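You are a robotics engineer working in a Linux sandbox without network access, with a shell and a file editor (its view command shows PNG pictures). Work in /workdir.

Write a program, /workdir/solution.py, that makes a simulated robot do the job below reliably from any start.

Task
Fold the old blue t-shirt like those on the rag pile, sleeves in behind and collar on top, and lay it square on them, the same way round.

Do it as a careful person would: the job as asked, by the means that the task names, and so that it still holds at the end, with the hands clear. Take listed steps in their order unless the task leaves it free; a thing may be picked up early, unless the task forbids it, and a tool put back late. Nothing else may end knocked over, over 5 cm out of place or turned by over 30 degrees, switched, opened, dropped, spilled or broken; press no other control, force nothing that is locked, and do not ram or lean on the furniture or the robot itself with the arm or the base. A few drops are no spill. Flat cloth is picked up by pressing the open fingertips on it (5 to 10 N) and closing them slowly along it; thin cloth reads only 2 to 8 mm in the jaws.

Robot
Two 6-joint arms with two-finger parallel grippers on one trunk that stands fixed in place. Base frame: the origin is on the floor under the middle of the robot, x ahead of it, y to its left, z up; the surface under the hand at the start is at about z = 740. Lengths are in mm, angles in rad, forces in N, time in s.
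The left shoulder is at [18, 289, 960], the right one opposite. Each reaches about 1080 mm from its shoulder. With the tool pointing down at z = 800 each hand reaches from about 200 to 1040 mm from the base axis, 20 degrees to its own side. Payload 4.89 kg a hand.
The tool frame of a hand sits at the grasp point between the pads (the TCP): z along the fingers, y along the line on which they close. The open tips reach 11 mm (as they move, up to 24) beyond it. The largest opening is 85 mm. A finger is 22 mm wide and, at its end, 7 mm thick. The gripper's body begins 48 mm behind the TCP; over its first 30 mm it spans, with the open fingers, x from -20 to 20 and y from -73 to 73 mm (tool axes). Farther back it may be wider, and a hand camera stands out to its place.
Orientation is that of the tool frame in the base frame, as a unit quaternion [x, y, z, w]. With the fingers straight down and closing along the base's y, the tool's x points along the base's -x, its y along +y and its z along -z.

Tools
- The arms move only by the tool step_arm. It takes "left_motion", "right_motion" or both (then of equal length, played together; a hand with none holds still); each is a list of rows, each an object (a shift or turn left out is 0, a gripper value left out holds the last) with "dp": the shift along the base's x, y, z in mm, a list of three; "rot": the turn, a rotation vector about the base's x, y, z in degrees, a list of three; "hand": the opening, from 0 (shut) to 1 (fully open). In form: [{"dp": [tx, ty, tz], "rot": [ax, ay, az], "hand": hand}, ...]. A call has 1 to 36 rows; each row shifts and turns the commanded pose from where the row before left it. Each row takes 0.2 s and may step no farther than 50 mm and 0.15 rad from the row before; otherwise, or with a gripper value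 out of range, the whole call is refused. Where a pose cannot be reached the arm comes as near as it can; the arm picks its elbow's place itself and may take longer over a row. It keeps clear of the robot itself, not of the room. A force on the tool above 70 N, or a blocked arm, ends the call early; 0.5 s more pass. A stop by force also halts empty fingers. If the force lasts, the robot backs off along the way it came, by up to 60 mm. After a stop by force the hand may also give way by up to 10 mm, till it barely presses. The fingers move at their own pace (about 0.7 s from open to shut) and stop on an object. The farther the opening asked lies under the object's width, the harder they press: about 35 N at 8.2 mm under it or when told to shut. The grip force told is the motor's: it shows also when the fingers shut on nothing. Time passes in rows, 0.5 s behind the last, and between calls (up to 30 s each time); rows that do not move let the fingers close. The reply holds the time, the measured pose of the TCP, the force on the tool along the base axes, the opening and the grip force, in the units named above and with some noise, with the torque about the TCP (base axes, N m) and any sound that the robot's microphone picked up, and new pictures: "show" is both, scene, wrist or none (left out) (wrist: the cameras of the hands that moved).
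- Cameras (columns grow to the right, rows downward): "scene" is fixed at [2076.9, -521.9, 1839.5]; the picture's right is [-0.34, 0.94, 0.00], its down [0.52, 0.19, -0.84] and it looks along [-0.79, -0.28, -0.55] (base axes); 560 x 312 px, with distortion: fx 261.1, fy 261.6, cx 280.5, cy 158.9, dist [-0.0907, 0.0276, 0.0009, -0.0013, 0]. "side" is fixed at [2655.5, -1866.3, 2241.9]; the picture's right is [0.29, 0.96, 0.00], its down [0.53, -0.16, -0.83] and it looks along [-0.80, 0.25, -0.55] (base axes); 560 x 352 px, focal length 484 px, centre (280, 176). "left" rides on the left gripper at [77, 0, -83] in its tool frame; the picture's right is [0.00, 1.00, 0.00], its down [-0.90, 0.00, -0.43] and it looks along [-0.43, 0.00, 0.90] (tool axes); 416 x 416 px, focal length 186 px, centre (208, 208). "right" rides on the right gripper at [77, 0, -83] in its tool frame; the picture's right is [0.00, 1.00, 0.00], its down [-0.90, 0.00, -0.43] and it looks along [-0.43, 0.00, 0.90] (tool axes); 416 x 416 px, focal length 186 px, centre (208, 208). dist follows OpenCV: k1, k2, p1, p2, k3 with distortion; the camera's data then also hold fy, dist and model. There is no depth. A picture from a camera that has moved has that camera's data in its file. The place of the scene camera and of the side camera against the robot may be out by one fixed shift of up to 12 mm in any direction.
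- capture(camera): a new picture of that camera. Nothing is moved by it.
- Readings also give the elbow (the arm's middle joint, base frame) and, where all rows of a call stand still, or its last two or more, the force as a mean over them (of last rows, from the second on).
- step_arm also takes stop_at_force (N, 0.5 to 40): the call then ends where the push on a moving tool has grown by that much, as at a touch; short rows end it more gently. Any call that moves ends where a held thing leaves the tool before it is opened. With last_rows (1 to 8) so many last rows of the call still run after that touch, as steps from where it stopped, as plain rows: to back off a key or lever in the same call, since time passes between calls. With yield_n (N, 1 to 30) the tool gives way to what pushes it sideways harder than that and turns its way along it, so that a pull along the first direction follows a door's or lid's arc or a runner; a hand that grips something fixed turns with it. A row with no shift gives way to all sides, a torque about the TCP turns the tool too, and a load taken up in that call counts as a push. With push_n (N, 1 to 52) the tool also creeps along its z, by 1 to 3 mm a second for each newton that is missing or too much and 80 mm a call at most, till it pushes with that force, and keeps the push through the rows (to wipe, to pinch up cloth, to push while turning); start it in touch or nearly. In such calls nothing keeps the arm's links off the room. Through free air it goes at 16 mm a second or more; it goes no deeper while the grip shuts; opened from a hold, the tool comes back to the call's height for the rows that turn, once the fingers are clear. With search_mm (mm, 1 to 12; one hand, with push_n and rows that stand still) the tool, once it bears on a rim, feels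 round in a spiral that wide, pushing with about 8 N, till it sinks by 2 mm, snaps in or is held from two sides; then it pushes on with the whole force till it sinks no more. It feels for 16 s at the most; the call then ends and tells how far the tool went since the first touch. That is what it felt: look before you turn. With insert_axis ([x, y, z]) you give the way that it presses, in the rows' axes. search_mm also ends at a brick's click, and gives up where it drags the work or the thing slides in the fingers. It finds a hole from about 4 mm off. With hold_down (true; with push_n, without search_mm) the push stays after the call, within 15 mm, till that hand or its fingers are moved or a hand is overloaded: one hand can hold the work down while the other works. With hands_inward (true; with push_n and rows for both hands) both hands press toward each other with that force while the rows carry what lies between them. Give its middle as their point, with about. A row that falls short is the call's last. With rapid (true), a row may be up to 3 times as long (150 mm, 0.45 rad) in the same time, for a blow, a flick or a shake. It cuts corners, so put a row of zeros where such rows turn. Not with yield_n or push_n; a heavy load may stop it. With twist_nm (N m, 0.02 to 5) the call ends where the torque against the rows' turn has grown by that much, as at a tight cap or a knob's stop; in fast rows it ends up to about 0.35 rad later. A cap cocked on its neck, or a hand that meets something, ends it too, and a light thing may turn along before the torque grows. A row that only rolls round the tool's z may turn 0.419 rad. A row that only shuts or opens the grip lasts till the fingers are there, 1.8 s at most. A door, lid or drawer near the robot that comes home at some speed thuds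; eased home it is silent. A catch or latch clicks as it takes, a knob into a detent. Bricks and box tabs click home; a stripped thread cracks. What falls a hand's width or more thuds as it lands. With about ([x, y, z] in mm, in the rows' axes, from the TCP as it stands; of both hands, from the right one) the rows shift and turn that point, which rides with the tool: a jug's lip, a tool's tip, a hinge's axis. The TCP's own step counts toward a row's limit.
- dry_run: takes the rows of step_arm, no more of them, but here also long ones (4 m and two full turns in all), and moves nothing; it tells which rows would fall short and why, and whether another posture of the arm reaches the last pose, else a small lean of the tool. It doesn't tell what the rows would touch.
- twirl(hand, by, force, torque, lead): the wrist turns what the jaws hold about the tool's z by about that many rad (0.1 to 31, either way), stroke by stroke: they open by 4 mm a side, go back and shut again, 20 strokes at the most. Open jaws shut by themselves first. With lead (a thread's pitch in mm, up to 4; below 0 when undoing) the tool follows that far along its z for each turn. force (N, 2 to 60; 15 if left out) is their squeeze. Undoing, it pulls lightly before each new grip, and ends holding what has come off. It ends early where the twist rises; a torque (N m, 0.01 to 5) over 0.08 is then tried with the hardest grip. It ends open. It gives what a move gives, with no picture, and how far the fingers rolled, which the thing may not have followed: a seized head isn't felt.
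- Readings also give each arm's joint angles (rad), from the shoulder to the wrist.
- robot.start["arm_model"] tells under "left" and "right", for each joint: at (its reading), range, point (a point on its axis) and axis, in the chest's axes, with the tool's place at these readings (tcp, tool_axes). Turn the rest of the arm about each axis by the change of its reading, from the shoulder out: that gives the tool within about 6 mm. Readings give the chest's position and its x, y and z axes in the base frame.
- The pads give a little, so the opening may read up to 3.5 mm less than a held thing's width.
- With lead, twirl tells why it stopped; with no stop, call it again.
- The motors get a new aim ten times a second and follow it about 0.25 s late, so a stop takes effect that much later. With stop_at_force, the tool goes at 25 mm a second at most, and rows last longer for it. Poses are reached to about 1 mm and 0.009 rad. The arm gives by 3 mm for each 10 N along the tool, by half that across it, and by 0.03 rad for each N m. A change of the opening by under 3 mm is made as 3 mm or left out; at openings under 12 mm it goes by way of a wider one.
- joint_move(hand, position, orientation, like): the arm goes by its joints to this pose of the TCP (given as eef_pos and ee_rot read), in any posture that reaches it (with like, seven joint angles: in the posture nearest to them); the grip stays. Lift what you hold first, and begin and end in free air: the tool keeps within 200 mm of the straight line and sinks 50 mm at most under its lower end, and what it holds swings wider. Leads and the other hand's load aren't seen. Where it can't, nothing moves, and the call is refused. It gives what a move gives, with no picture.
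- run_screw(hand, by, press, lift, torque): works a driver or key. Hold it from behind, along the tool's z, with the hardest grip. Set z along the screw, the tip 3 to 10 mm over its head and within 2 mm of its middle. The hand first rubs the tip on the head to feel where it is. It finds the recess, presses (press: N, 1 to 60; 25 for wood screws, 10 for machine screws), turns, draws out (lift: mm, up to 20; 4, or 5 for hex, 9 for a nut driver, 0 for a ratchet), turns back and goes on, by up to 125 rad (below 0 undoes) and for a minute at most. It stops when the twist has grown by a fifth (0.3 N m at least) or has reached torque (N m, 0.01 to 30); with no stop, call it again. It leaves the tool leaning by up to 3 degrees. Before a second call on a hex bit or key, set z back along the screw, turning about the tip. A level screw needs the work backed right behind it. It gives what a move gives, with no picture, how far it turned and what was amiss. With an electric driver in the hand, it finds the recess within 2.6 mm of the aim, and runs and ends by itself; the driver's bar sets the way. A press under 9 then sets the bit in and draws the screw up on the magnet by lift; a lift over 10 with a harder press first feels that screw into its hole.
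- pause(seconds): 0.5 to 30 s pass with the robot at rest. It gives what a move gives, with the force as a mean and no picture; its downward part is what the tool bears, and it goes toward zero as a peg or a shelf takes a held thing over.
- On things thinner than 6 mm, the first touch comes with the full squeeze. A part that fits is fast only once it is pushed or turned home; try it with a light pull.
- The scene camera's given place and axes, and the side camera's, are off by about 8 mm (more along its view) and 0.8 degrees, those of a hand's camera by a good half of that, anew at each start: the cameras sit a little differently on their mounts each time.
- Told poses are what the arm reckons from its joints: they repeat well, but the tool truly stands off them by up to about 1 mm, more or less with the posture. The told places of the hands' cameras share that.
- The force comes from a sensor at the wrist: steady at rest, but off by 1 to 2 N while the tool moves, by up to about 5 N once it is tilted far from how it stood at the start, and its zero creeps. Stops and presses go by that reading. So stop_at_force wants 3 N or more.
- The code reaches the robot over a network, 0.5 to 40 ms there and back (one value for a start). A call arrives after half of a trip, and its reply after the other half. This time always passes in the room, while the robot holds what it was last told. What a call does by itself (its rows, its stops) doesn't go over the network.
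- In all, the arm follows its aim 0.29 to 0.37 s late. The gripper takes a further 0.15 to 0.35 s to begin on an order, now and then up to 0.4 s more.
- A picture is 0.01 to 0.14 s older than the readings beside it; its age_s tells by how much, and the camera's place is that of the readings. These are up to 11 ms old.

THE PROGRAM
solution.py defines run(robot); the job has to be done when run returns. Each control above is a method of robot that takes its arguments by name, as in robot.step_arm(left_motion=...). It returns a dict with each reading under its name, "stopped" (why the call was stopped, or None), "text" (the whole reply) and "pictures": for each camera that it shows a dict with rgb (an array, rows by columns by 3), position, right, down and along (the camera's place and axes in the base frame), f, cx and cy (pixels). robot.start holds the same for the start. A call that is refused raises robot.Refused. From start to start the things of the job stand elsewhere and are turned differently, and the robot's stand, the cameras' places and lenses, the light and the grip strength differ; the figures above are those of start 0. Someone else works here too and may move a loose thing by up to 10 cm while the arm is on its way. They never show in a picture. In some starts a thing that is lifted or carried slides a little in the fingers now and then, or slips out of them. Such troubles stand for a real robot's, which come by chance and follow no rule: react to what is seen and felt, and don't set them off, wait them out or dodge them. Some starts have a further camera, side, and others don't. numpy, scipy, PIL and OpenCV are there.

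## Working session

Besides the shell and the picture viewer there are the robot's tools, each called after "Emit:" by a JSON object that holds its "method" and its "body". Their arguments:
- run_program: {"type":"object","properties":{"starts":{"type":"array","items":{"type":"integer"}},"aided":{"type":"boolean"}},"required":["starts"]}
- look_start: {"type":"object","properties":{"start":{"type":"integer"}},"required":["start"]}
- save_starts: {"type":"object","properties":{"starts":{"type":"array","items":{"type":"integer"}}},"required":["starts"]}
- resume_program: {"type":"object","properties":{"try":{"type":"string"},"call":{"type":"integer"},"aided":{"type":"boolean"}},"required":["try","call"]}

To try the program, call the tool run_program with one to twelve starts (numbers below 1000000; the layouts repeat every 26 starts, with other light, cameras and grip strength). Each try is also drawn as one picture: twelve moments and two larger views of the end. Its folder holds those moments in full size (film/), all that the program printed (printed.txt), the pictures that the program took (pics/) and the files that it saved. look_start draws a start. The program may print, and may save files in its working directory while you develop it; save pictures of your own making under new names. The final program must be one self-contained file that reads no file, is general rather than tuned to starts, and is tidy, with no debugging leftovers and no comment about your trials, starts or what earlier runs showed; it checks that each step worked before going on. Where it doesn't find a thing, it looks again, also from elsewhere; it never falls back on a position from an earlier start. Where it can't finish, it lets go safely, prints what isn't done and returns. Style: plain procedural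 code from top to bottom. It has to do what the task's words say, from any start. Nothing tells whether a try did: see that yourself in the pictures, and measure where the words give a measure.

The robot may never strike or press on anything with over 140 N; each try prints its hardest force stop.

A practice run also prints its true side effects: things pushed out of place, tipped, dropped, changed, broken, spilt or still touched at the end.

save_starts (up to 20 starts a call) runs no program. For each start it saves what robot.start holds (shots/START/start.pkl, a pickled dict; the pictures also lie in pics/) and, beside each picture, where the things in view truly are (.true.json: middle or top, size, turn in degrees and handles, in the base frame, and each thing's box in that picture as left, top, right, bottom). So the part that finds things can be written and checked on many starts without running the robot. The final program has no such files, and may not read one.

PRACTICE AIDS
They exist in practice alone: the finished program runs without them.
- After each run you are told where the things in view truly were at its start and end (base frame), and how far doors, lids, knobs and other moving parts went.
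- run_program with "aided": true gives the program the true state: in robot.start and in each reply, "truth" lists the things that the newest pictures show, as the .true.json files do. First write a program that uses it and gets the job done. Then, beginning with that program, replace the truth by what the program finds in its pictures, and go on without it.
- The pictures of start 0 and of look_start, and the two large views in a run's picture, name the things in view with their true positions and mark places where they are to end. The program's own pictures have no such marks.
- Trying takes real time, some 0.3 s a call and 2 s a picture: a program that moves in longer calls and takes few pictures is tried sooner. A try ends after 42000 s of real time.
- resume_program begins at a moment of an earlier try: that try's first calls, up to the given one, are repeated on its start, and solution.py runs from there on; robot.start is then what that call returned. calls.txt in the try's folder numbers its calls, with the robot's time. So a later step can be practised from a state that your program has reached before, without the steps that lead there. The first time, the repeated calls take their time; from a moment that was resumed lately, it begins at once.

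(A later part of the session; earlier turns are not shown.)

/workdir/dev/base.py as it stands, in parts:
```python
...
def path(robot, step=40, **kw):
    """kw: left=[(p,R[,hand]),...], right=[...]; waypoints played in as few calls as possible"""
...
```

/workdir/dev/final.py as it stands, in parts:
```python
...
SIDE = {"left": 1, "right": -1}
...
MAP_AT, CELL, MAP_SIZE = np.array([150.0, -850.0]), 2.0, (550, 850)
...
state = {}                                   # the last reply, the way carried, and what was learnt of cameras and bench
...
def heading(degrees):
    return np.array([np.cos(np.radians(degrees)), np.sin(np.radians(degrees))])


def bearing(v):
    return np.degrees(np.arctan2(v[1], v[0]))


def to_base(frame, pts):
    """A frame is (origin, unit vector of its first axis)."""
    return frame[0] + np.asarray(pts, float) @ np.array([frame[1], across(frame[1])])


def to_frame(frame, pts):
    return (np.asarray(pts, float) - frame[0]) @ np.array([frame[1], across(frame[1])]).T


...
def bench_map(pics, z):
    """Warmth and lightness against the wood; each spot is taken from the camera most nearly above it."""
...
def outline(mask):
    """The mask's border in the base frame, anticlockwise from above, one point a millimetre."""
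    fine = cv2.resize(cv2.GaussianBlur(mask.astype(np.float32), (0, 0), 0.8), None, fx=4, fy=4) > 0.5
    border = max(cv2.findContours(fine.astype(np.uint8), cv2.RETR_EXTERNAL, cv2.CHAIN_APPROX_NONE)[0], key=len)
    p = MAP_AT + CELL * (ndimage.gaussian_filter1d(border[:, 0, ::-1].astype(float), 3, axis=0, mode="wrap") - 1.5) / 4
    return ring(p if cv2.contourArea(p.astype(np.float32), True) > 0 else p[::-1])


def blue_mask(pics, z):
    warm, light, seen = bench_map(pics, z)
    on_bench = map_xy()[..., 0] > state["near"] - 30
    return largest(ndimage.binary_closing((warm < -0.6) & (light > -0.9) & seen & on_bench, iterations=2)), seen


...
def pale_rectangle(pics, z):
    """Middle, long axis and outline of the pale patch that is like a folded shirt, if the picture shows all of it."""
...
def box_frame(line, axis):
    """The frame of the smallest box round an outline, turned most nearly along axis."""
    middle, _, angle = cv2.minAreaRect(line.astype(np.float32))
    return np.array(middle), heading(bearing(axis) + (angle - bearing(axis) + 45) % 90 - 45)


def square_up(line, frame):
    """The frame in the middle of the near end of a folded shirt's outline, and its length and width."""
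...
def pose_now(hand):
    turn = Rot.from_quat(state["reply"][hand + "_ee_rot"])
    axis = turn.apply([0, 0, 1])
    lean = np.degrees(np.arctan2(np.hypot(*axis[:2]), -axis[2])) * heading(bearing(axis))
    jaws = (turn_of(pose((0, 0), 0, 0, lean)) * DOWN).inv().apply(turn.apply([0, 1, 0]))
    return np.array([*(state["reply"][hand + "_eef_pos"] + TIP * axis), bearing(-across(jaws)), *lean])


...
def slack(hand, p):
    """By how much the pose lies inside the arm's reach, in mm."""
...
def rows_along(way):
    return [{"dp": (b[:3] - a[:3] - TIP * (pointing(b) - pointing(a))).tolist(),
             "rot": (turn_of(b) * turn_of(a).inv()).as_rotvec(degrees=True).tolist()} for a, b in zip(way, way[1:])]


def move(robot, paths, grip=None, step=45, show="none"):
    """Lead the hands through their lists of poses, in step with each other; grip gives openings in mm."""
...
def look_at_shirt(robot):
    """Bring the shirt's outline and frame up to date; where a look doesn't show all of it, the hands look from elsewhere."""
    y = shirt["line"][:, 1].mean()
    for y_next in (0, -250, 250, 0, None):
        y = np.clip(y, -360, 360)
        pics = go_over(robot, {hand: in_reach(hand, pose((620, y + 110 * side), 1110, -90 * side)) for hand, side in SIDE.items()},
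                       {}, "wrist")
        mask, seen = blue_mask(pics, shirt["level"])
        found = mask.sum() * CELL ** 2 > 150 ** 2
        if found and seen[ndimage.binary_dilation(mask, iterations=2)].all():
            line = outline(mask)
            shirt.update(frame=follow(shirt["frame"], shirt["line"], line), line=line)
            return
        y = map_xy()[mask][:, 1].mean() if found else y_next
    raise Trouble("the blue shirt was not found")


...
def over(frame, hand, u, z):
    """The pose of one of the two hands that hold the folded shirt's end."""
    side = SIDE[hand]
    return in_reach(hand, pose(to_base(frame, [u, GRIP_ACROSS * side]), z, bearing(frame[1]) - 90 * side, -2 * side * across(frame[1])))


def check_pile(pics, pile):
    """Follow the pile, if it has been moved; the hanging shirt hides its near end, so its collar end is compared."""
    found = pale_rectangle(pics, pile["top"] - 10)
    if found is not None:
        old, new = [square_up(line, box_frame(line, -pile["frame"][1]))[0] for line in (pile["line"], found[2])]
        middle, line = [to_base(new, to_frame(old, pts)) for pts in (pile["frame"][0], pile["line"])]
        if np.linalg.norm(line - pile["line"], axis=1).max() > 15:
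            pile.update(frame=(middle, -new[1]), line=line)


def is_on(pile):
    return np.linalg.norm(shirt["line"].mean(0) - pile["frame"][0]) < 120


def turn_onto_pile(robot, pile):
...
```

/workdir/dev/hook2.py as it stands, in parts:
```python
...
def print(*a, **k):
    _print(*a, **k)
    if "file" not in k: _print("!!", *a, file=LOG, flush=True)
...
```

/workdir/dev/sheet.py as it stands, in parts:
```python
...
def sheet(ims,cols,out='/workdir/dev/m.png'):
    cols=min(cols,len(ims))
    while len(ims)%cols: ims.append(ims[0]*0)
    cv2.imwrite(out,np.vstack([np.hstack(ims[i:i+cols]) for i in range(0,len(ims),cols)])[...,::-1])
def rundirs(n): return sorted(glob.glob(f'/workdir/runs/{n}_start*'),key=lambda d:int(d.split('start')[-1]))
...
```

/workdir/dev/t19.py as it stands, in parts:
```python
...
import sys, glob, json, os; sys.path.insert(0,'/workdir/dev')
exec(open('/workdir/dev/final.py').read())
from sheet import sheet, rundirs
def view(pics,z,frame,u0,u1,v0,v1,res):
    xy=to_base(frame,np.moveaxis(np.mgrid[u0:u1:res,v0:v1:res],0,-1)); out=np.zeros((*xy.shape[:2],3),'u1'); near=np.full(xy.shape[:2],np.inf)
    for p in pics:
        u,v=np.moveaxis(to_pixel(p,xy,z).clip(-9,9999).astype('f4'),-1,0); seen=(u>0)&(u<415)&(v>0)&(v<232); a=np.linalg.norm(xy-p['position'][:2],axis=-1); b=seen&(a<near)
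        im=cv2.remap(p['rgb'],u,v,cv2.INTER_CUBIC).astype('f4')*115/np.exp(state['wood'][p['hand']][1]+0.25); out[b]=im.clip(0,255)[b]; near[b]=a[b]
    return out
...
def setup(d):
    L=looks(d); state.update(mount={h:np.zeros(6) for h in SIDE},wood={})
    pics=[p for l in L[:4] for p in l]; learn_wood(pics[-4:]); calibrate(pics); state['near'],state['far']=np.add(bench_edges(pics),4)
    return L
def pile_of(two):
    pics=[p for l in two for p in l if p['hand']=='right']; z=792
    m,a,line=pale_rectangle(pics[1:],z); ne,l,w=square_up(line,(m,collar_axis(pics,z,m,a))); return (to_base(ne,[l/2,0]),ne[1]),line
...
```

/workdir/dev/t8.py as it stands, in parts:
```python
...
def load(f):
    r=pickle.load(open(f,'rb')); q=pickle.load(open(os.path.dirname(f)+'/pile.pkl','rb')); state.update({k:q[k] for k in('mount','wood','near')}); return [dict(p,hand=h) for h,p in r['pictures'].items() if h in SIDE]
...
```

View /workdir/dev/m1.png

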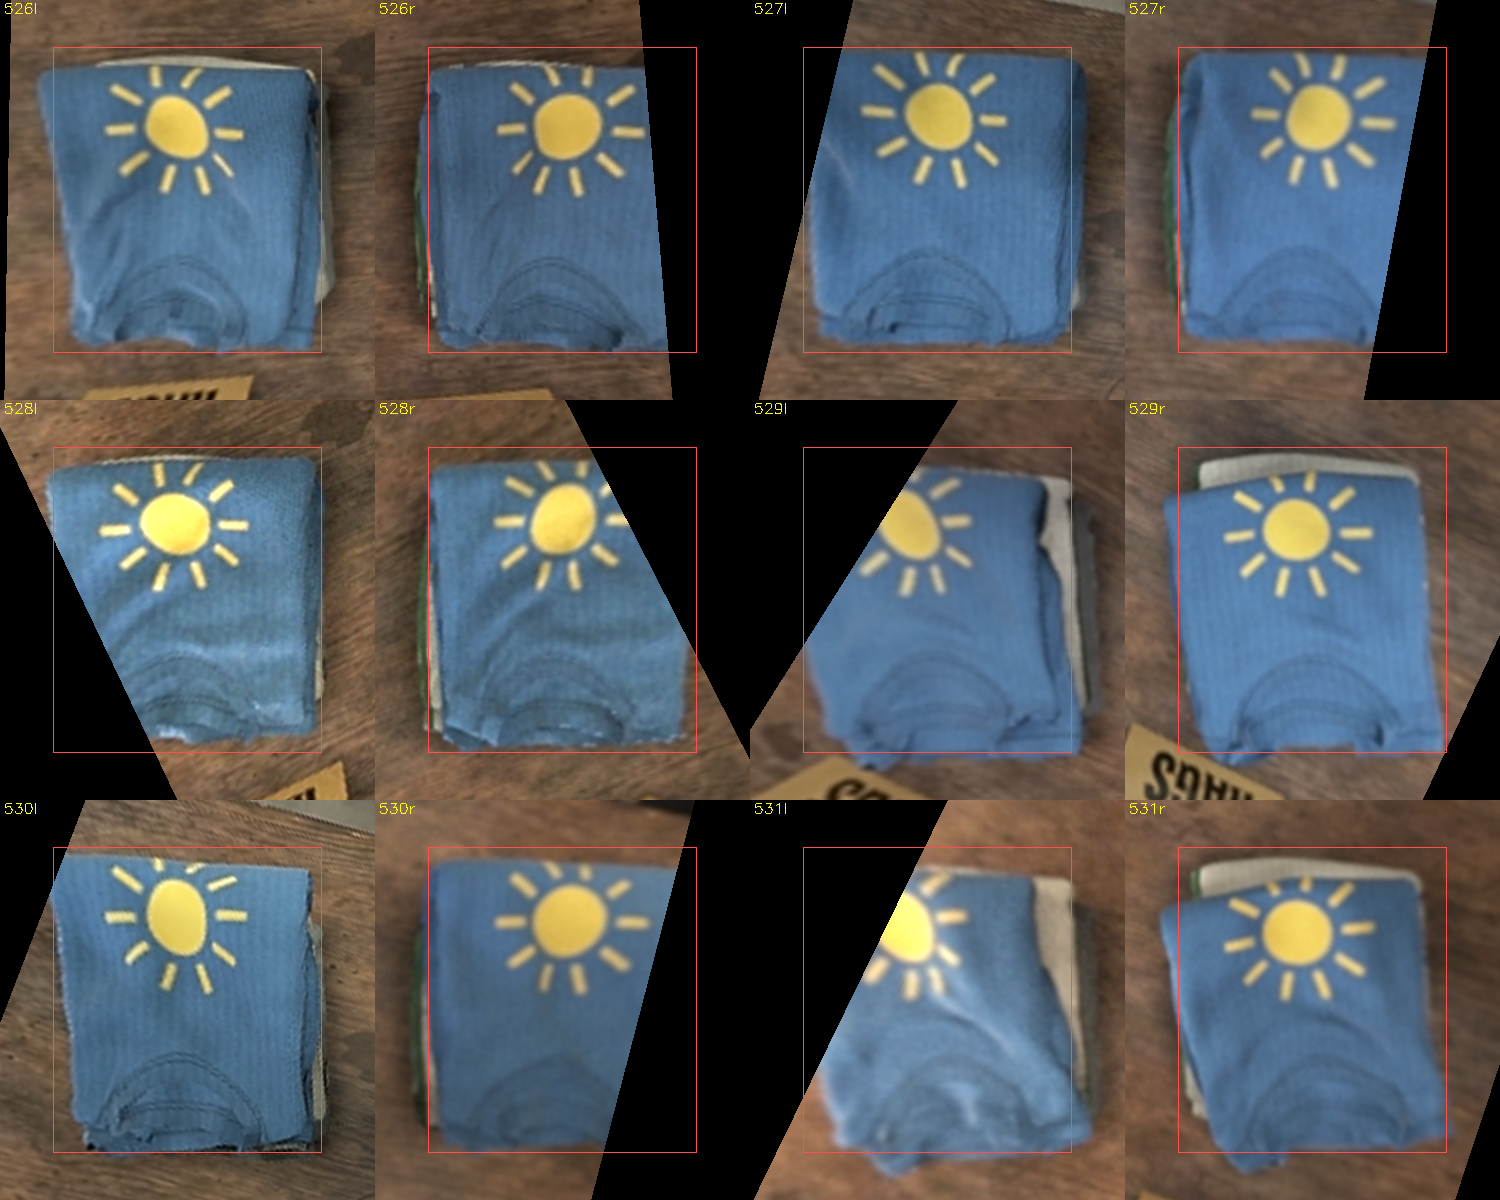

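View /workdir/dev/m2.png

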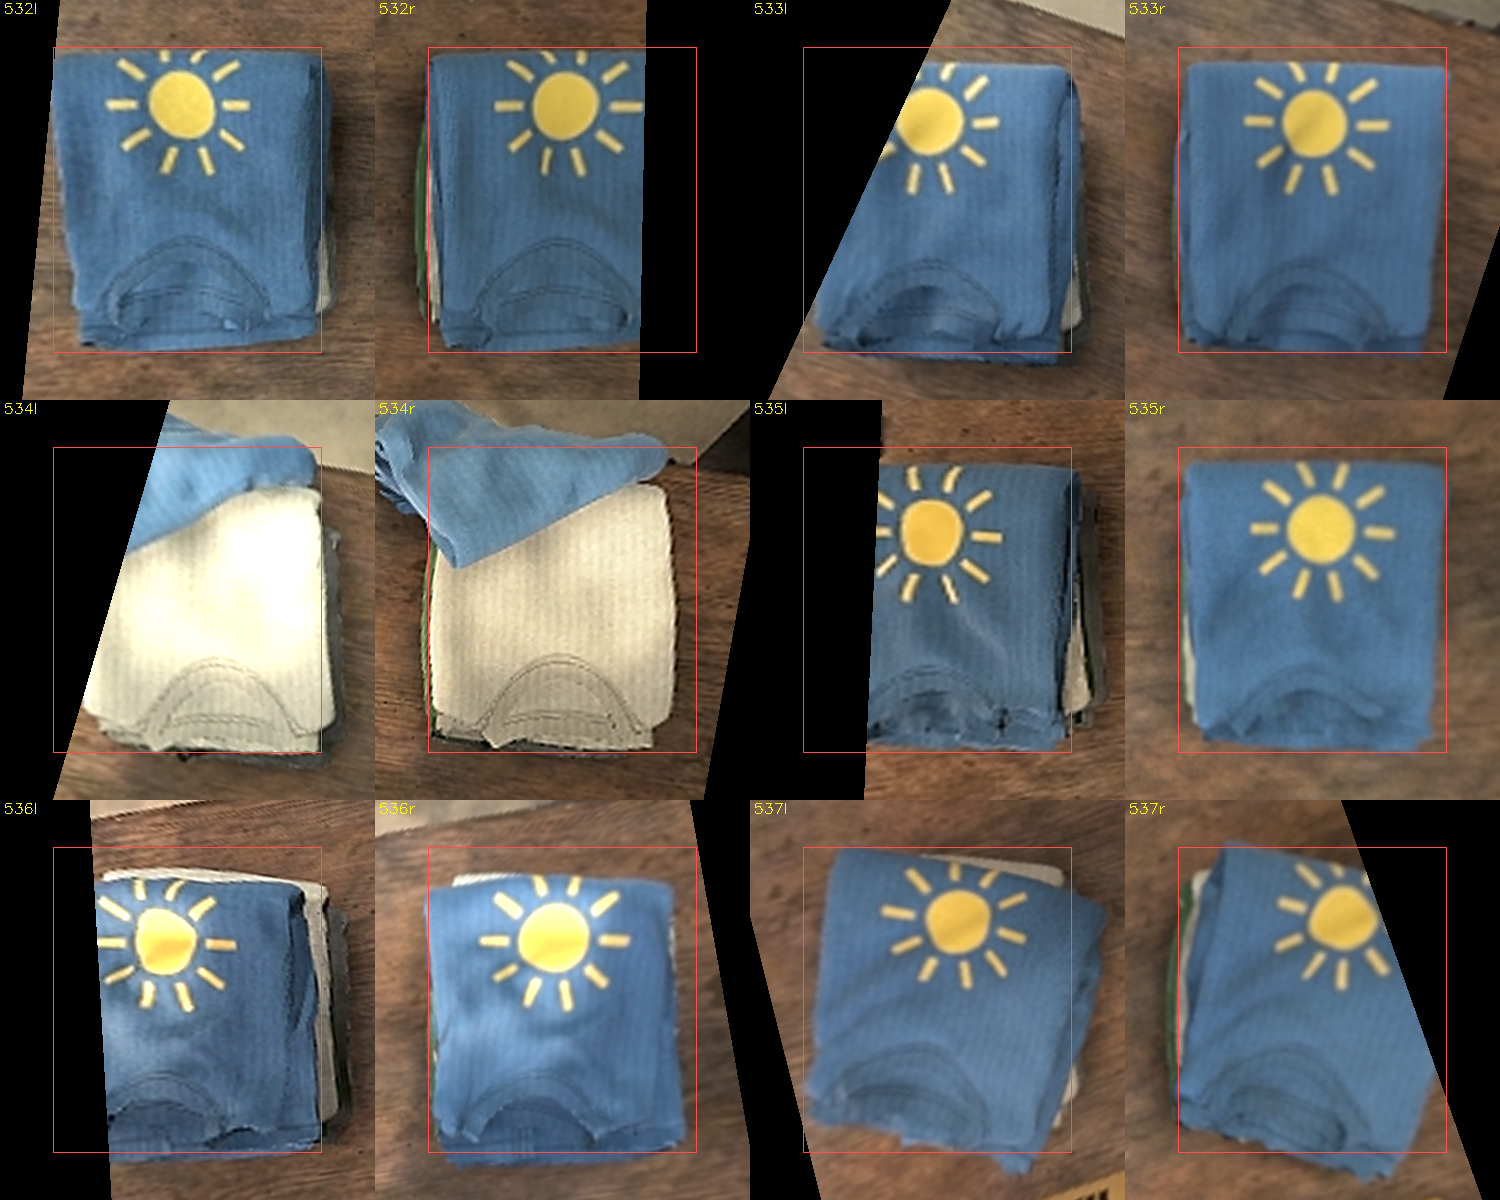

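View /workdir/runs/026_start534/film.png

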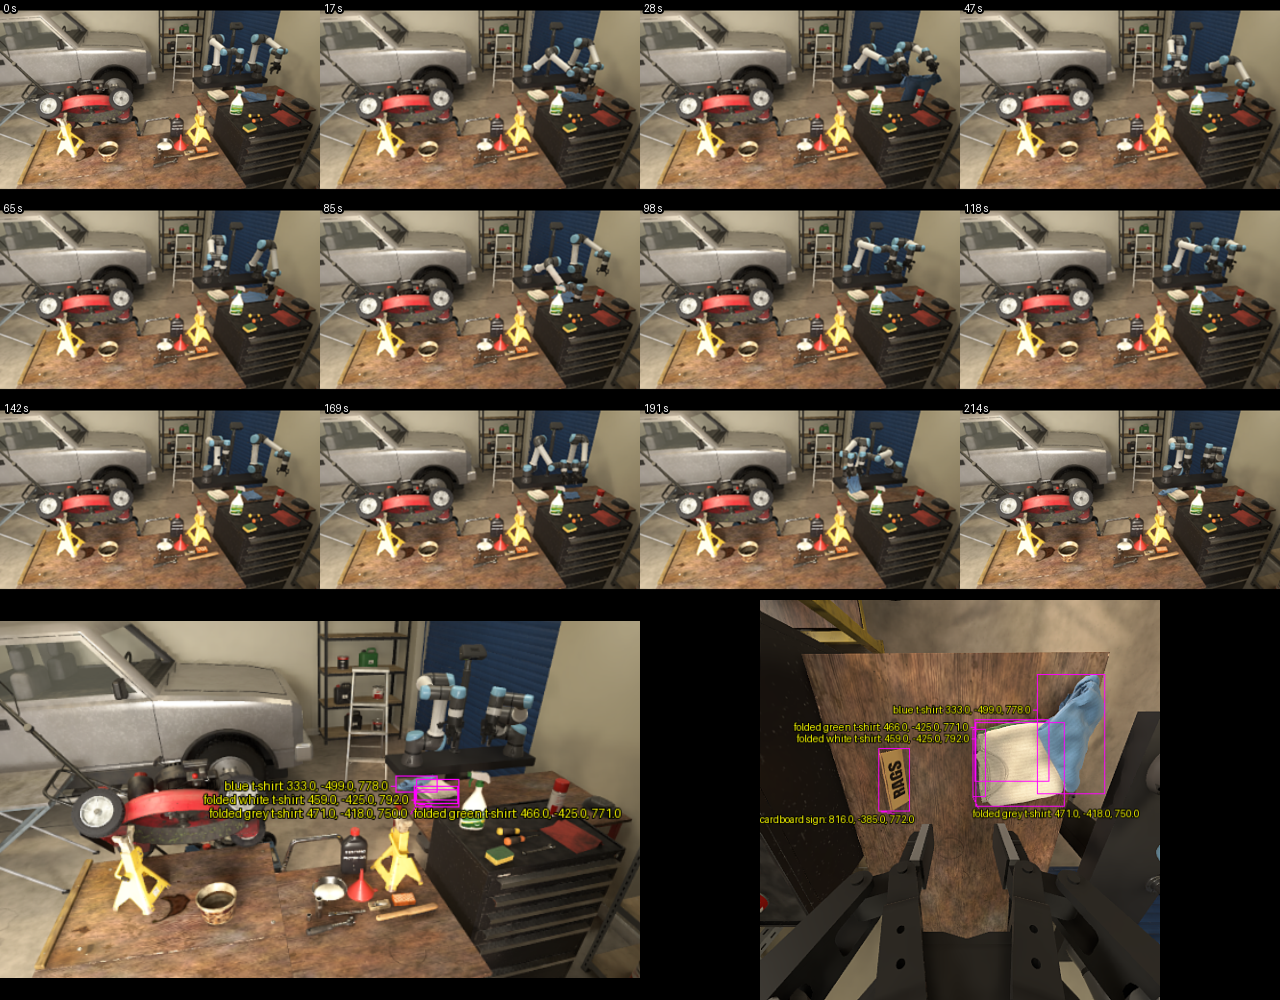

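```bash
cd /workdir && cat > dev/t24.py <<'EOF'
# every pile estimate of a hook-less run
import sys; sys.path.insert(0,'/workdir/dev')
from t19 import *
ims=[]
for d in rundirs(sys.argv[1]):
    L=setup(d); txt=d[-3:]; est=[]
    ks=[k for k in range(4,len(L)-1) if all(len(l)==2 and abs(l[0]['position'][0]-500)<90 and l[0]['position'][1]>400 and l[1]['position'][2]>1190 for l in L[k:k+2]) and 100<L[k+1][1]['position'][0]-L[k][1]['position'][0]<180]
    for k in ks:
        try: fr,pl=pile_of(L[k:k+2]); txt+=f' | {k}: {fr[0]} {bearing(fr[1]):.1f}'; est.append((fr,pl,L[k+1][1:]))
        except Exception: txt+=f' | {k}: none'
    fr,pl,_=est[-1]
    k=[k for k in range(ks[-1],len(L)) if abs(L[k][0]['position'][2]-1140)<45 and L[k][0]['position'][1]<0][0]
    pile=dict(frame=fr,line=pl,top=802); found=pale_rectangle(L[k],792); check_pile(L[k],pile)
    txt+=f" | check {k} {pile['frame'][0]} {bearing(pile['frame'][1]):.1f}"
    print(txt)
    if d[-3:] in sys.argv[2].split(','):
        for f,l,pics in (est[0],est[-1],(pile['frame'],found[2] if found else pl,L[k])):
            im=view(pics,792,f,-200,200,-170,170,1.2)
            for u,v in to_frame(f,l[::3]): cv2.circle(im,(int((v+170)/1.2),int((u+200)/1.2)),0,(255,0,0))
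            ims.append(im)
sheet(ims,6)
EOF
python dev/t24.py 026 529,531,536,537
```

```text
526 | 4: [ 649. -361.] -5.2 | 19: [ 648. -361.] -5.4 | check 22 [ 648. -361.] -5.4
527 | 4: [ 635. -310.] 10.4 | 19: [ 637. -310.] 10.8 | check 22 [ 637. -310.] 10.8
528 | 4: none | 6: none | 8: [ 627. -235.] -25.5 | 23: [ 626. -236.] -25.2 | check 26 [ 626. -236.] -25.2Traceback (most recent call last):
  File "/workdir/dev/t24.py", line 12, in <module>
    k=[k for k in range(ks[-1],len(L)) if abs(L[k][0]['position'][2]-1140)<45 and L[k][0]['position'][1]<0][0]
      ~~~~~~~~~~~~~~~~~~~~~~~~~~~~~~~~~~~~~~~~~~~~~~~~~~~~~~~~~~~~~~~~~~~~~~~~~~~~~~~~~~~~~~~~~~~~~~~~~~~~~^^^
IndexError: list index out of range
```

View /workdir/dev/m.png

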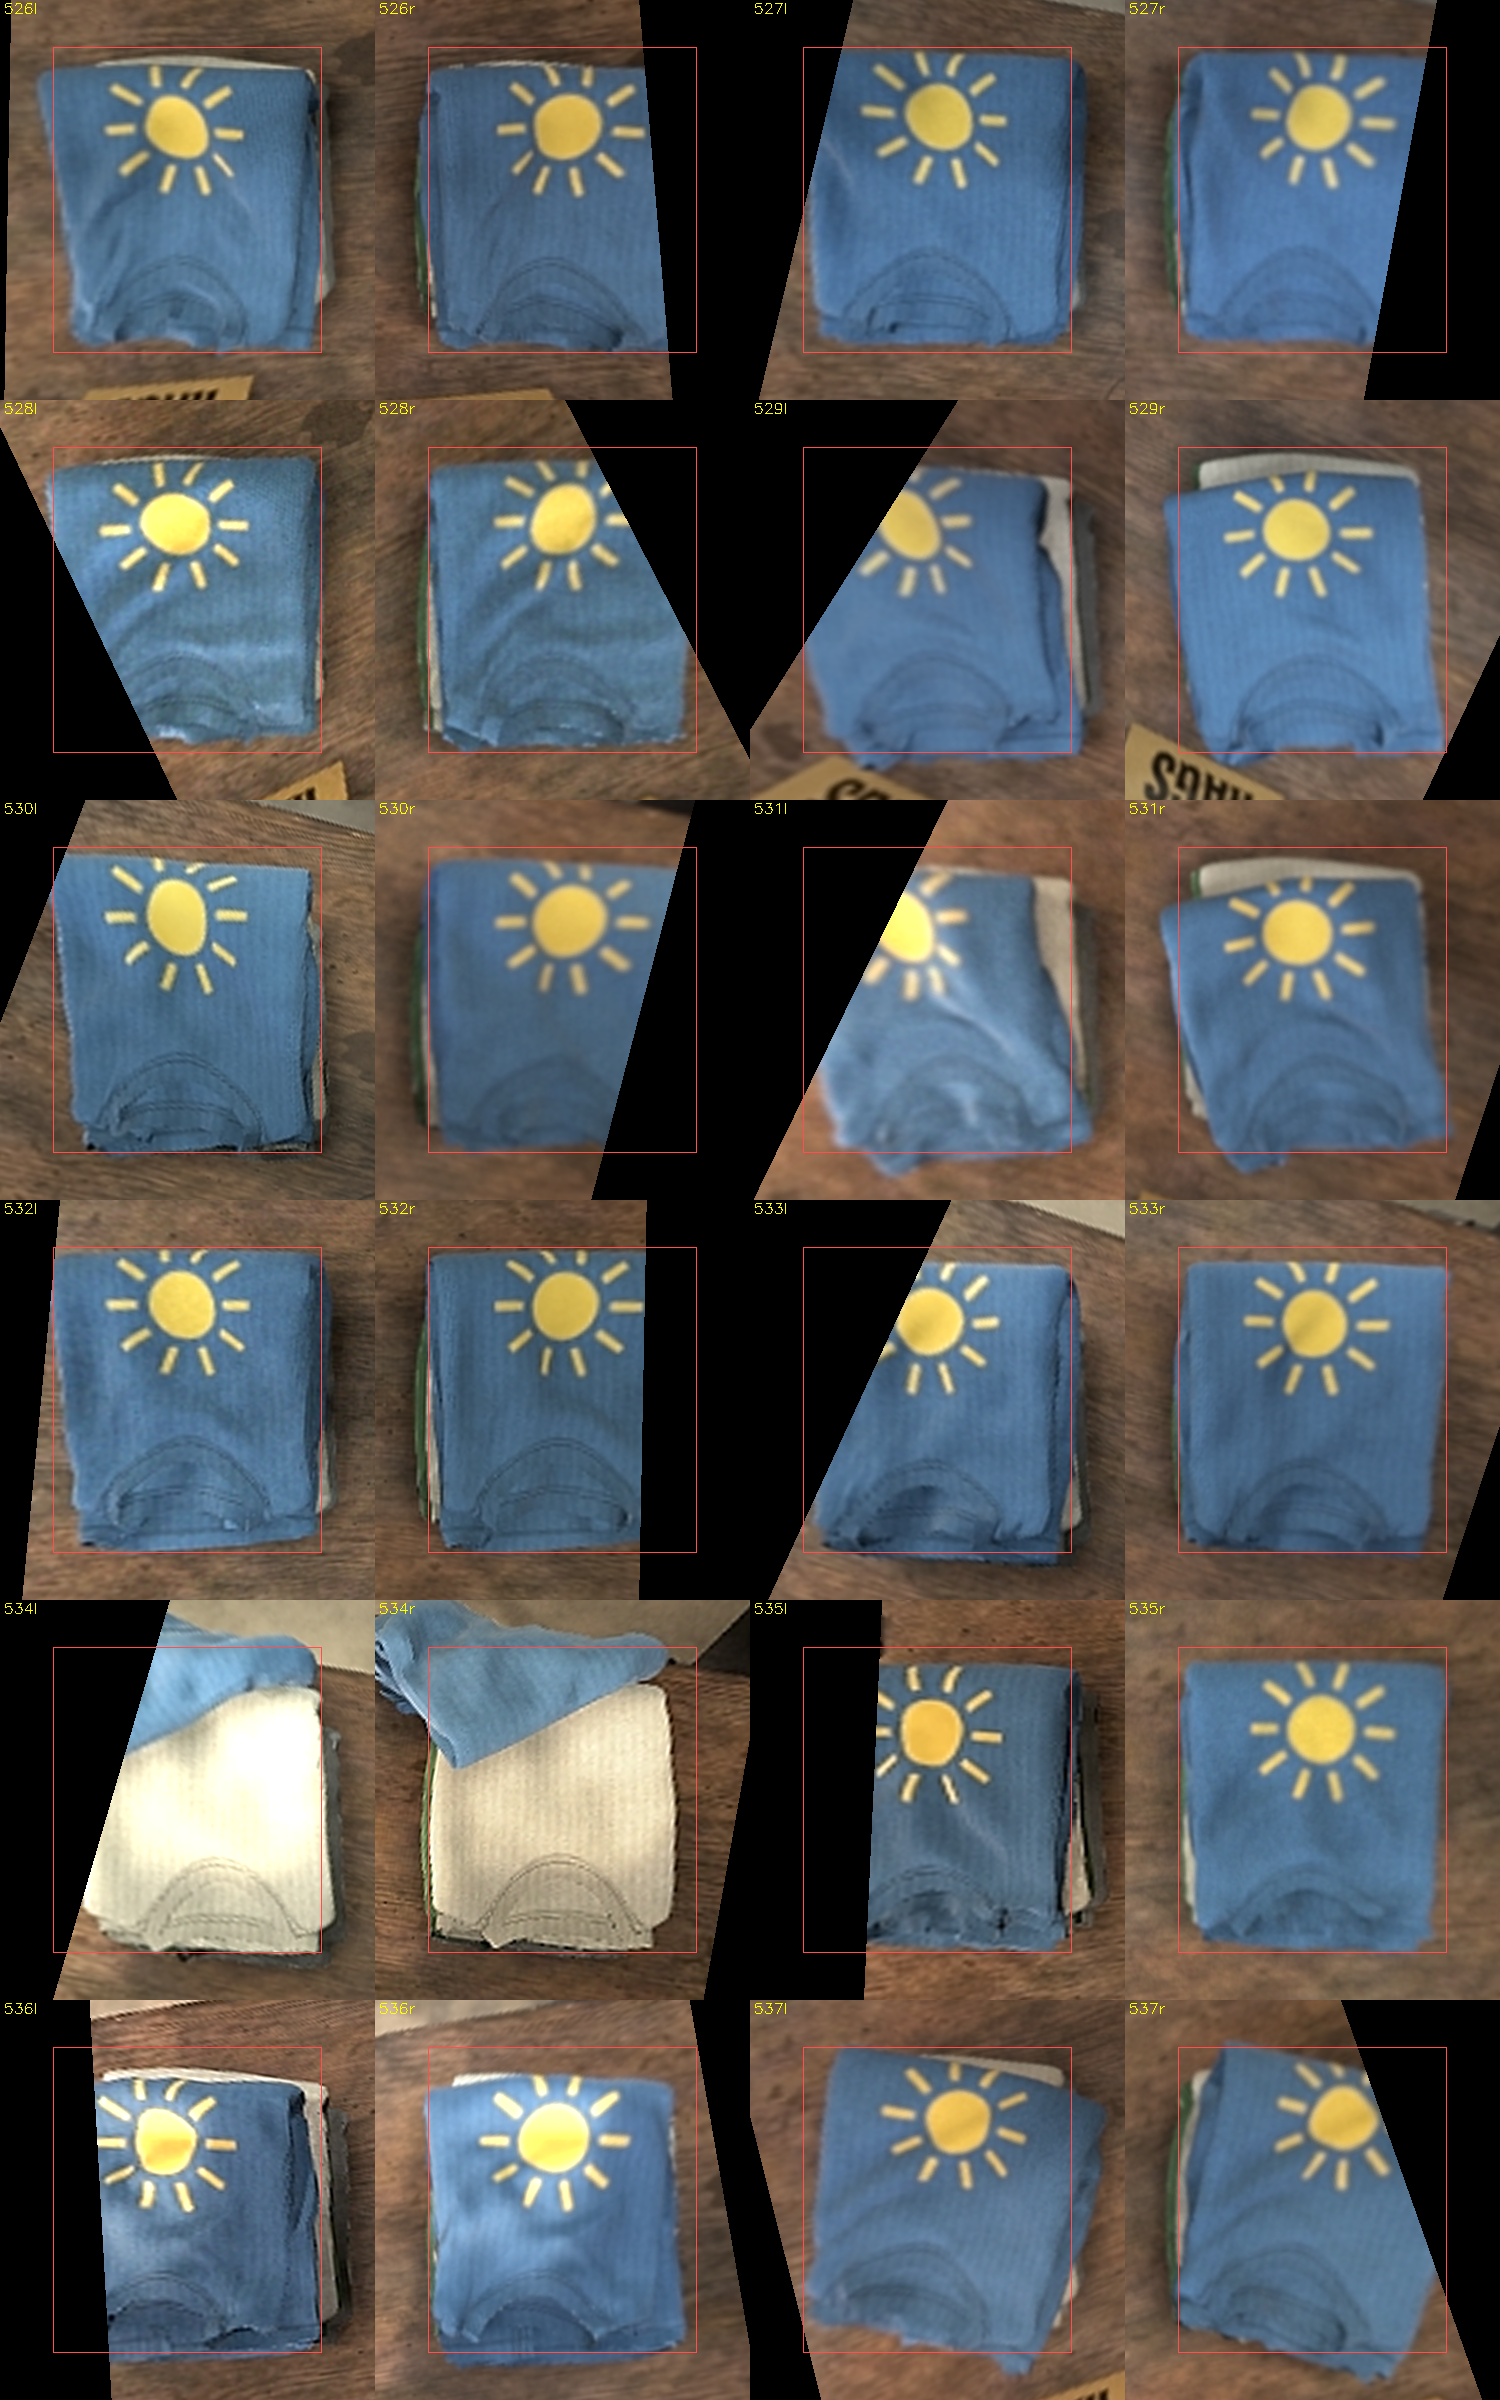

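```bash
cd /workdir && python - <<'EOF'
s=open('dev/t24.py').read()
s=s.replace("k=[k for k in range(ks[-1],len(L)) if abs(L[k][0]['position'][2]-1140)<45 and L[k][0]['position'][1]<0][0]","k=ks[-1]+3")
open('dev/t24.py','w').write(s)
EOF
rm dev/m.png; python dev/t24.py 026 529,531,536,537
```

```text
526 | 4: [ 649. -361.] -5.2 | 19: [ 648. -361.] -5.4 | check 22 [ 648. -361.] -5.4
527 | 4: [ 635. -310.] 10.4 | 19: [ 637. -310.] 10.8 | check 22 [ 637. -310.] 10.8
528 | 4: none | 6: none | 8: [ 627. -235.] -25.5 | 23: [ 626. -236.] -25.2 | check 26 [ 626. -236.] -25.2
529 | 4: none | 6: [ 689. -432.] 25.9 | 21: [ 690. -432.] 26.1 | check 24 [ 700. -433.] 34.9
530 | 4: [ 503. -362.] 15.0 | 19: [ 505. -363.] 15.3 | check 22 [ 505. -363.] 15.3
531 | 4: none | 6: [ 650. -442.] 19.7 | 21: [ 650. -442.] 20.0 | check 24 [ 663. -441.] 30.7
532 | 4: [ 598. -330.] 1.3 | 19: [ 599. -331.] 1.4 | check 22 [ 599. -331.] 1.4
533 | 4: [ 507. -432.] 18.7 | 19: [ 505. -434.] 18.6 | check 22 [ 505. -434.] 18.6
534 | 4: [ 459. -426.] 9.7 | 19: [ 459. -426.] 9.7 | 24: [ 459. -426.] 9.7 | check 27 [ 466. -427.] 21.2
535 | 4: none | 6: [ 602. -466.] -3.9 | 21: [ 603. -467.] -3.7 | check 24 [ 603. -467.] -3.7
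536 | 4: [ 493. -413.] -9.9 | 19: [ 495. -412.] -10.2 | check 22 [ 495. -412.] -10.2
537 | 4: [ 616. -338.] -19.9 | 19: [ 616. -338.] -19.8 | check 22 [ 620. -339.] -30.8
```

View /workdir/dev/m.png

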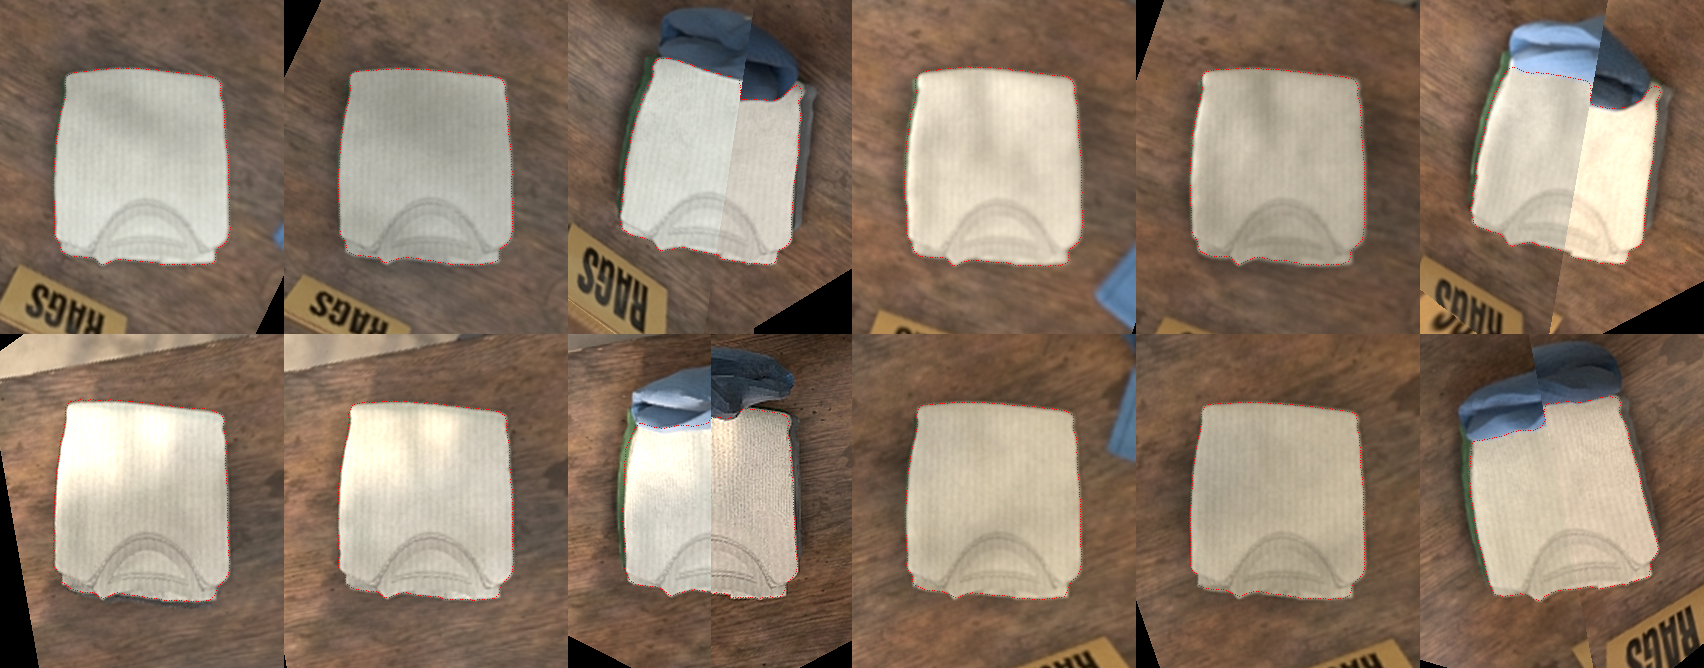

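```bash
cd /workdir && python - <<'EOF'
s=open('dev/final.py').read()
old=s[s.index("def check_pile"):s.index("def is_on(")]
new='''def check_pile(pics, pile):
    """Follow the pile, if those of its edges that the hanging shirt leaves in view are no longer where they were."""
    found = pale_rectangle(pics, pile["top"] - 10)
    if found is None:
        return
    edges = within(ndimage.minimum_filter(bench_map(pics, pile["top"] - 10)[0], 11) > -0.6, found[2])
    if len(edges) > 300 and np.percentile(cKDTree(pile["line"]).query(edges)[0], 85) > 12:
        old, new = [square_up(line, box_frame(line, -pile["frame"][1]))[0] for line in (pile["line"], edges)]
        middle, line = [to_base(new, to_frame(old, pts)) for pts in (pile["frame"][0], pile["line"])]
        if np.percentile(cKDTree(line).query(edges)[0], 85) < 8:
            pile.update(frame=(middle, -new[1]), line=line)


'''
s=s.replace(old,new)
s=s.replace('''def blue_mask(''','''def within(mask, pts):
    return pts[mask[tuple(((pts - MAP_AT) / CELL).round().astype(int).T)]]


def blue_mask(''')
s=s.replace('''        line = outline(mask)
        line = line[ndimage.binary_erosion(seen, iterations=3)[tuple(((line - MAP_AT) / CELL).round().astype(int).T)]]
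''','''        line = within(ndimage.binary_erosion(seen, iterations=3), outline(mask))
''')
open('dev/final.py','w').write(s)
EOF
cat > dev/t22.py <<'EOF'
import sys; sys.path.insert(0,'/workdir/dev')
from t19 import *
def pile_looks(L): return [k for k in range(4,len(L)-1) if all(len(l)==2 and abs(l[0]['position'][0]-500)<90 and l[0]['position'][1]>400 and l[1]['position'][2]>1190 for l in L[k:k+2]) and 100<L[k+1][1]['position'][0]-L[k][1]['position'][0]<180]
if __name__=='__main__':
 for run in sys.argv[1:]:
  for d in rundirs(run):
    L=setup(d); k=pile_looks(L)[-1]; fr,pl=pile_of(L[k:k+2])
    pics=L[k+3]; found=pale_rectangle(pics,792)
    if found is None: print(d[-3:],'none'); continue
    edges=within(ndimage.minimum_filter(bench_map(pics,792)[0],11)>-0.6,found[2])
    out=[]
    for t in range(12):
        sh=heading(t*77)*[0,14,20,40,70,100][t%6]; tu=[0,0,5,-8,10,-15][t%6]*(t>5)
        f2=(fr[0]+sh,heading(bearing(fr[1])+tu)); pile=dict(frame=f2,line=to_base(f2,to_frame(fr,pl)),top=802); check_pile(pics,pile)
        out.append(f"{np.linalg.norm(pile['line']-pl,axis=1).max():.0f}")
    print(d[-3:],len(found[2]),len(edges),np.percentile(cKDTree(pl).query(edges)[0],[85,100]).round(1).tolist(),*out)
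EOF
python dev/t22.py 025 026
python - <<'EOF'
import json,glob
for s in range(26):
    T={t['name']:t for f in glob.glob(f'/workdir/shots/{s}/pics/*.true.json') for t in json.load(open(f))['things']}
    w=T['folded white t-shirt']; print(s,w['centre'][:2],[v+90 for k,v in w.items() if 'turn' in k or 'yaw' in k],end=' | ')
EOF
```

```text
520 771 578 [3.4, 5.4] 0 5 5 5 5 5 0 5 5 5 5 5
521 799 598 [2.0, 4.5] 0 6 6 6 6 6 0 6 6 6 6 6
522 800 608 [4.0, 5.7] 0 5 5 5 5 5 0 14 5 5 5 5
523 807 591 [2.7, 5.8] 0 7 7 7 7 7 0 7 7 7 7 7
524 791 592 [2.6, 6.0] 0 7 7 7 7 7 0 7 7 7 7 7
525 807 607 [3.6, 5.4] 0 4 4 4 4 4 0 14 4 4 4 4
526 763 569 [2.5, 4.2] 0 4 4 4 4 4 0 14 4 4 4 4
527 815 616 [3.6, 6.0] 0 6 6 6 6 6 0 14 6 6 6 6
528 784 582 [2.7, 3.9] 0 3 3 3 3 3 0 14 3 3 3 3
529 832 627 [5.1, 8.3] 0 5 5 5 5 5 0 5 5 5 5 5
530 793 591 [3.9, 6.0] 0 5 5 5 5 5 0 14 5 5 5 5
531 832 611 [2.7, 7.6] 0 14 6 6 6 6 0 6 6 6 6 6
532 781 582 [3.6, 6.5] 0 6 6 6 6 6 0 6 6 6 6 6
533 801 608 [3.4, 6.0] 0 8 8 8 8 8 0 8 8 8 8 8
534 916 603 [4.0, 11.7] 0 3 3 3 3 3 0 14 3 3 3 3
535 781 582 [2.4, 5.6] 0 7 7 7 7 7 0 7 7 7 7 7
536 796 642 [3.8, 5.7] 0 5 5 5 5 5 0 14 5 5 5 5
537 806 591 [4.4, 6.0] 0 6 6 6 6 6 0 6 6 6 6 6
0 [599.0, -401.0] [2.0] | 1 [614.0, -366.0] [-18.0] | 2 [455.0, -304.0] [7.0] | 3 [530.0, -405.0] [-4.0] | 4 [534.0, -420.0] [1.0] | 5 [538.0, -470.0] [26.0] | 6 [649.0, -359.0] [-6.0] | 7 [636.0, -308.0] [10.0] | 8 [628.0, -234.0] [-27.0] | 9 [689.0, -432.0] [25.0] | 10 [504.0, -361.0] [15.0] | 11 [651.0, -440.0] [19.0] | 12 [600.0, -328.0] [0.0] | 13 [508.0, -431.0] [18.0] | 14 [459.0, -425.0] [9.0] | 15 [603.0, -465.0] [-5.0] | 16 [495.0, -410.0] [-12.0] | 17 [616.0, -338.0] [-20.0] | 18 [684.0, -291.0] [16.0] | 19 [584.0, -423.0] [-14.0] | 20 [620.0, -331.0] [-5.0] | 21 [576.0, -355.0] [24.0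] | 22 [560.0, -294.0] [-8.0] | 23 [644.0, -357.0] [2.0] | 24 [490.0, -416.0] [-8.0] | 25 [554.0, -395.0] [-5.0] | 
```

```bash
cd /workdir && cat > dev/t25.py <<'EOF'
import sys; sys.path.insert(0,'/workdir/dev')
from t22 import *
ims=[]
for s in sys.argv[2:]:
    d=f'/workdir/runs/{sys.argv[1]}_start{s}'; L=setup(d); ks=pile_looks(L); k=[k for k in ks if k>15][0]; fr,pl=pile_of(L[k:k+2])
    for l in L[k+3:k+5]:
        print(s,[np.array(p['position']) for p in l],[np.array(p['along'])*100 for p in l])
        ims+= [p['rgb'][:300] for p in l]
sheet(ims,4)
EOF
python dev/t25.py 026 534 536; sed -n 60,90p runs/026_start534/calls.txt | tr '\n' ';'; echo; sed -n 60,90p runs/026_start536/calls.txt | tr '\n' ';'
cp dev/final.py solution.py; cat >> solution.py <<'EOF'


def run(robot):
    state.update(reply=robot.start, mount={hand: np.zeros(6) for hand in SIDE}, wood={})
    mid = (np.array([480., -100.]), heading(0))
    move(robot, {h: [over(mid, h, 0, 1010)] for h in SIDE})
    first = True
    for x, y, a in [(459,-425,9),(459,-425,21),(495,-410,-12),(490,-416,-8),(508,-431,18),(538,-470,26),(455,-304,7),(504,-361,15),(689,-432,25),(603,-465,-5),(440,-440,10),(440,-440,-15),(480,-470,25),(480,-470,0)]:
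        fr = (np.array([x, y], float), heading(a)); hang, f0, top, last = 190, -140, 802, 80
        way = ((f0, hang + 25), (f0, hang - 10), (f0 + 0.4 * hang, 0.75 * hang), (last - 0.25 * hang, 0.3 * hang), (last, 18), (last + 60, 20))
        rows = {}
        for h in SIDE:
            ps = [pose_now(h)] + [over(fr, h, u, top + z) for u, z in way]
            rows[h + "_motion"] = rows_along(ps)
        r = robot.dry_run(**rows)
        print((x, y, a), [round(slack(h, over(fr, h, f0, top + hang + 25))) for h in SIDE], [over(fr, h, f0, top + hang + 25).round().tolist() for h in SIDE], r["text"][:700])
EOF
```

```text
534 [array([ 294., -295., 1112.]), array([ 345., -603., 1109.])] [array([  8., -46., -89.]), array([ -8.,  46., -89.])]
534 [array([ 621.,  209., 1219.]), array([ 619., -164., 1217.])] [array([ -0., -43., -90.]), array([  1.,  43., -90.])]
536 [array([ 384., -232., 1106.]), array([ 328., -540., 1105.])] [array([ -8., -46., -89.]), array([  8.,  45., -89.])]
536 [array([ 606., -157., 1204.]), array([ 619., -548., 1218.])] [array([ 12., -56., -82.]), array([  0.,  43., -90.])]
60 146.8 s step_arm;61 148.6 s step_arm;62 149.8 s step_arm;63 152.4 s step_arm;64 154.9 s step_arm;65 159.5 s step_arm;66 160.5 s step_arm;67 166.3 s step_arm;68 169.4 s step_arm;69 171.4 s step_arm;70 173.8 s step_arm;71 175.3 s step_arm;72 178.5 s step_arm;73 180.2 s step_arm;74 181.4 s step_arm;75 185.4 s step_arm;76 187.9 s step_arm;77 191.5 s step_arm;78 193.6 s step_arm;79 194.4 s step_arm;80 196.6 s step_arm;81 201.0 s step_arm;82 202.9 s step_arm;83 205.7 s step_arm;84 207.4 s step_arm;85 210.3 s step_arm;86 211.7 s step_arm;87 213.6 s step_arm;
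60 150.2 s step_arm;61 151.9 s step_arm;62 153.1 s step_arm;63 155.7 s step_arm;64 158.1 s step_arm;65 161.5 s step_arm;66 162.9 s step_arm;67 165.7 s step_arm;68 166.7 s step_arm;69 168.8 s step_arm;70 171.2 s step_arm;71 173.7 s step_arm;72 176.7 s step_arm;73 178.2 s step_arm;74 180.4 s step_arm;75 182.2 s step_arm;76 183.6 s step_arm;77 185.8 s step_arm;78 187.8 s step_arm;
```

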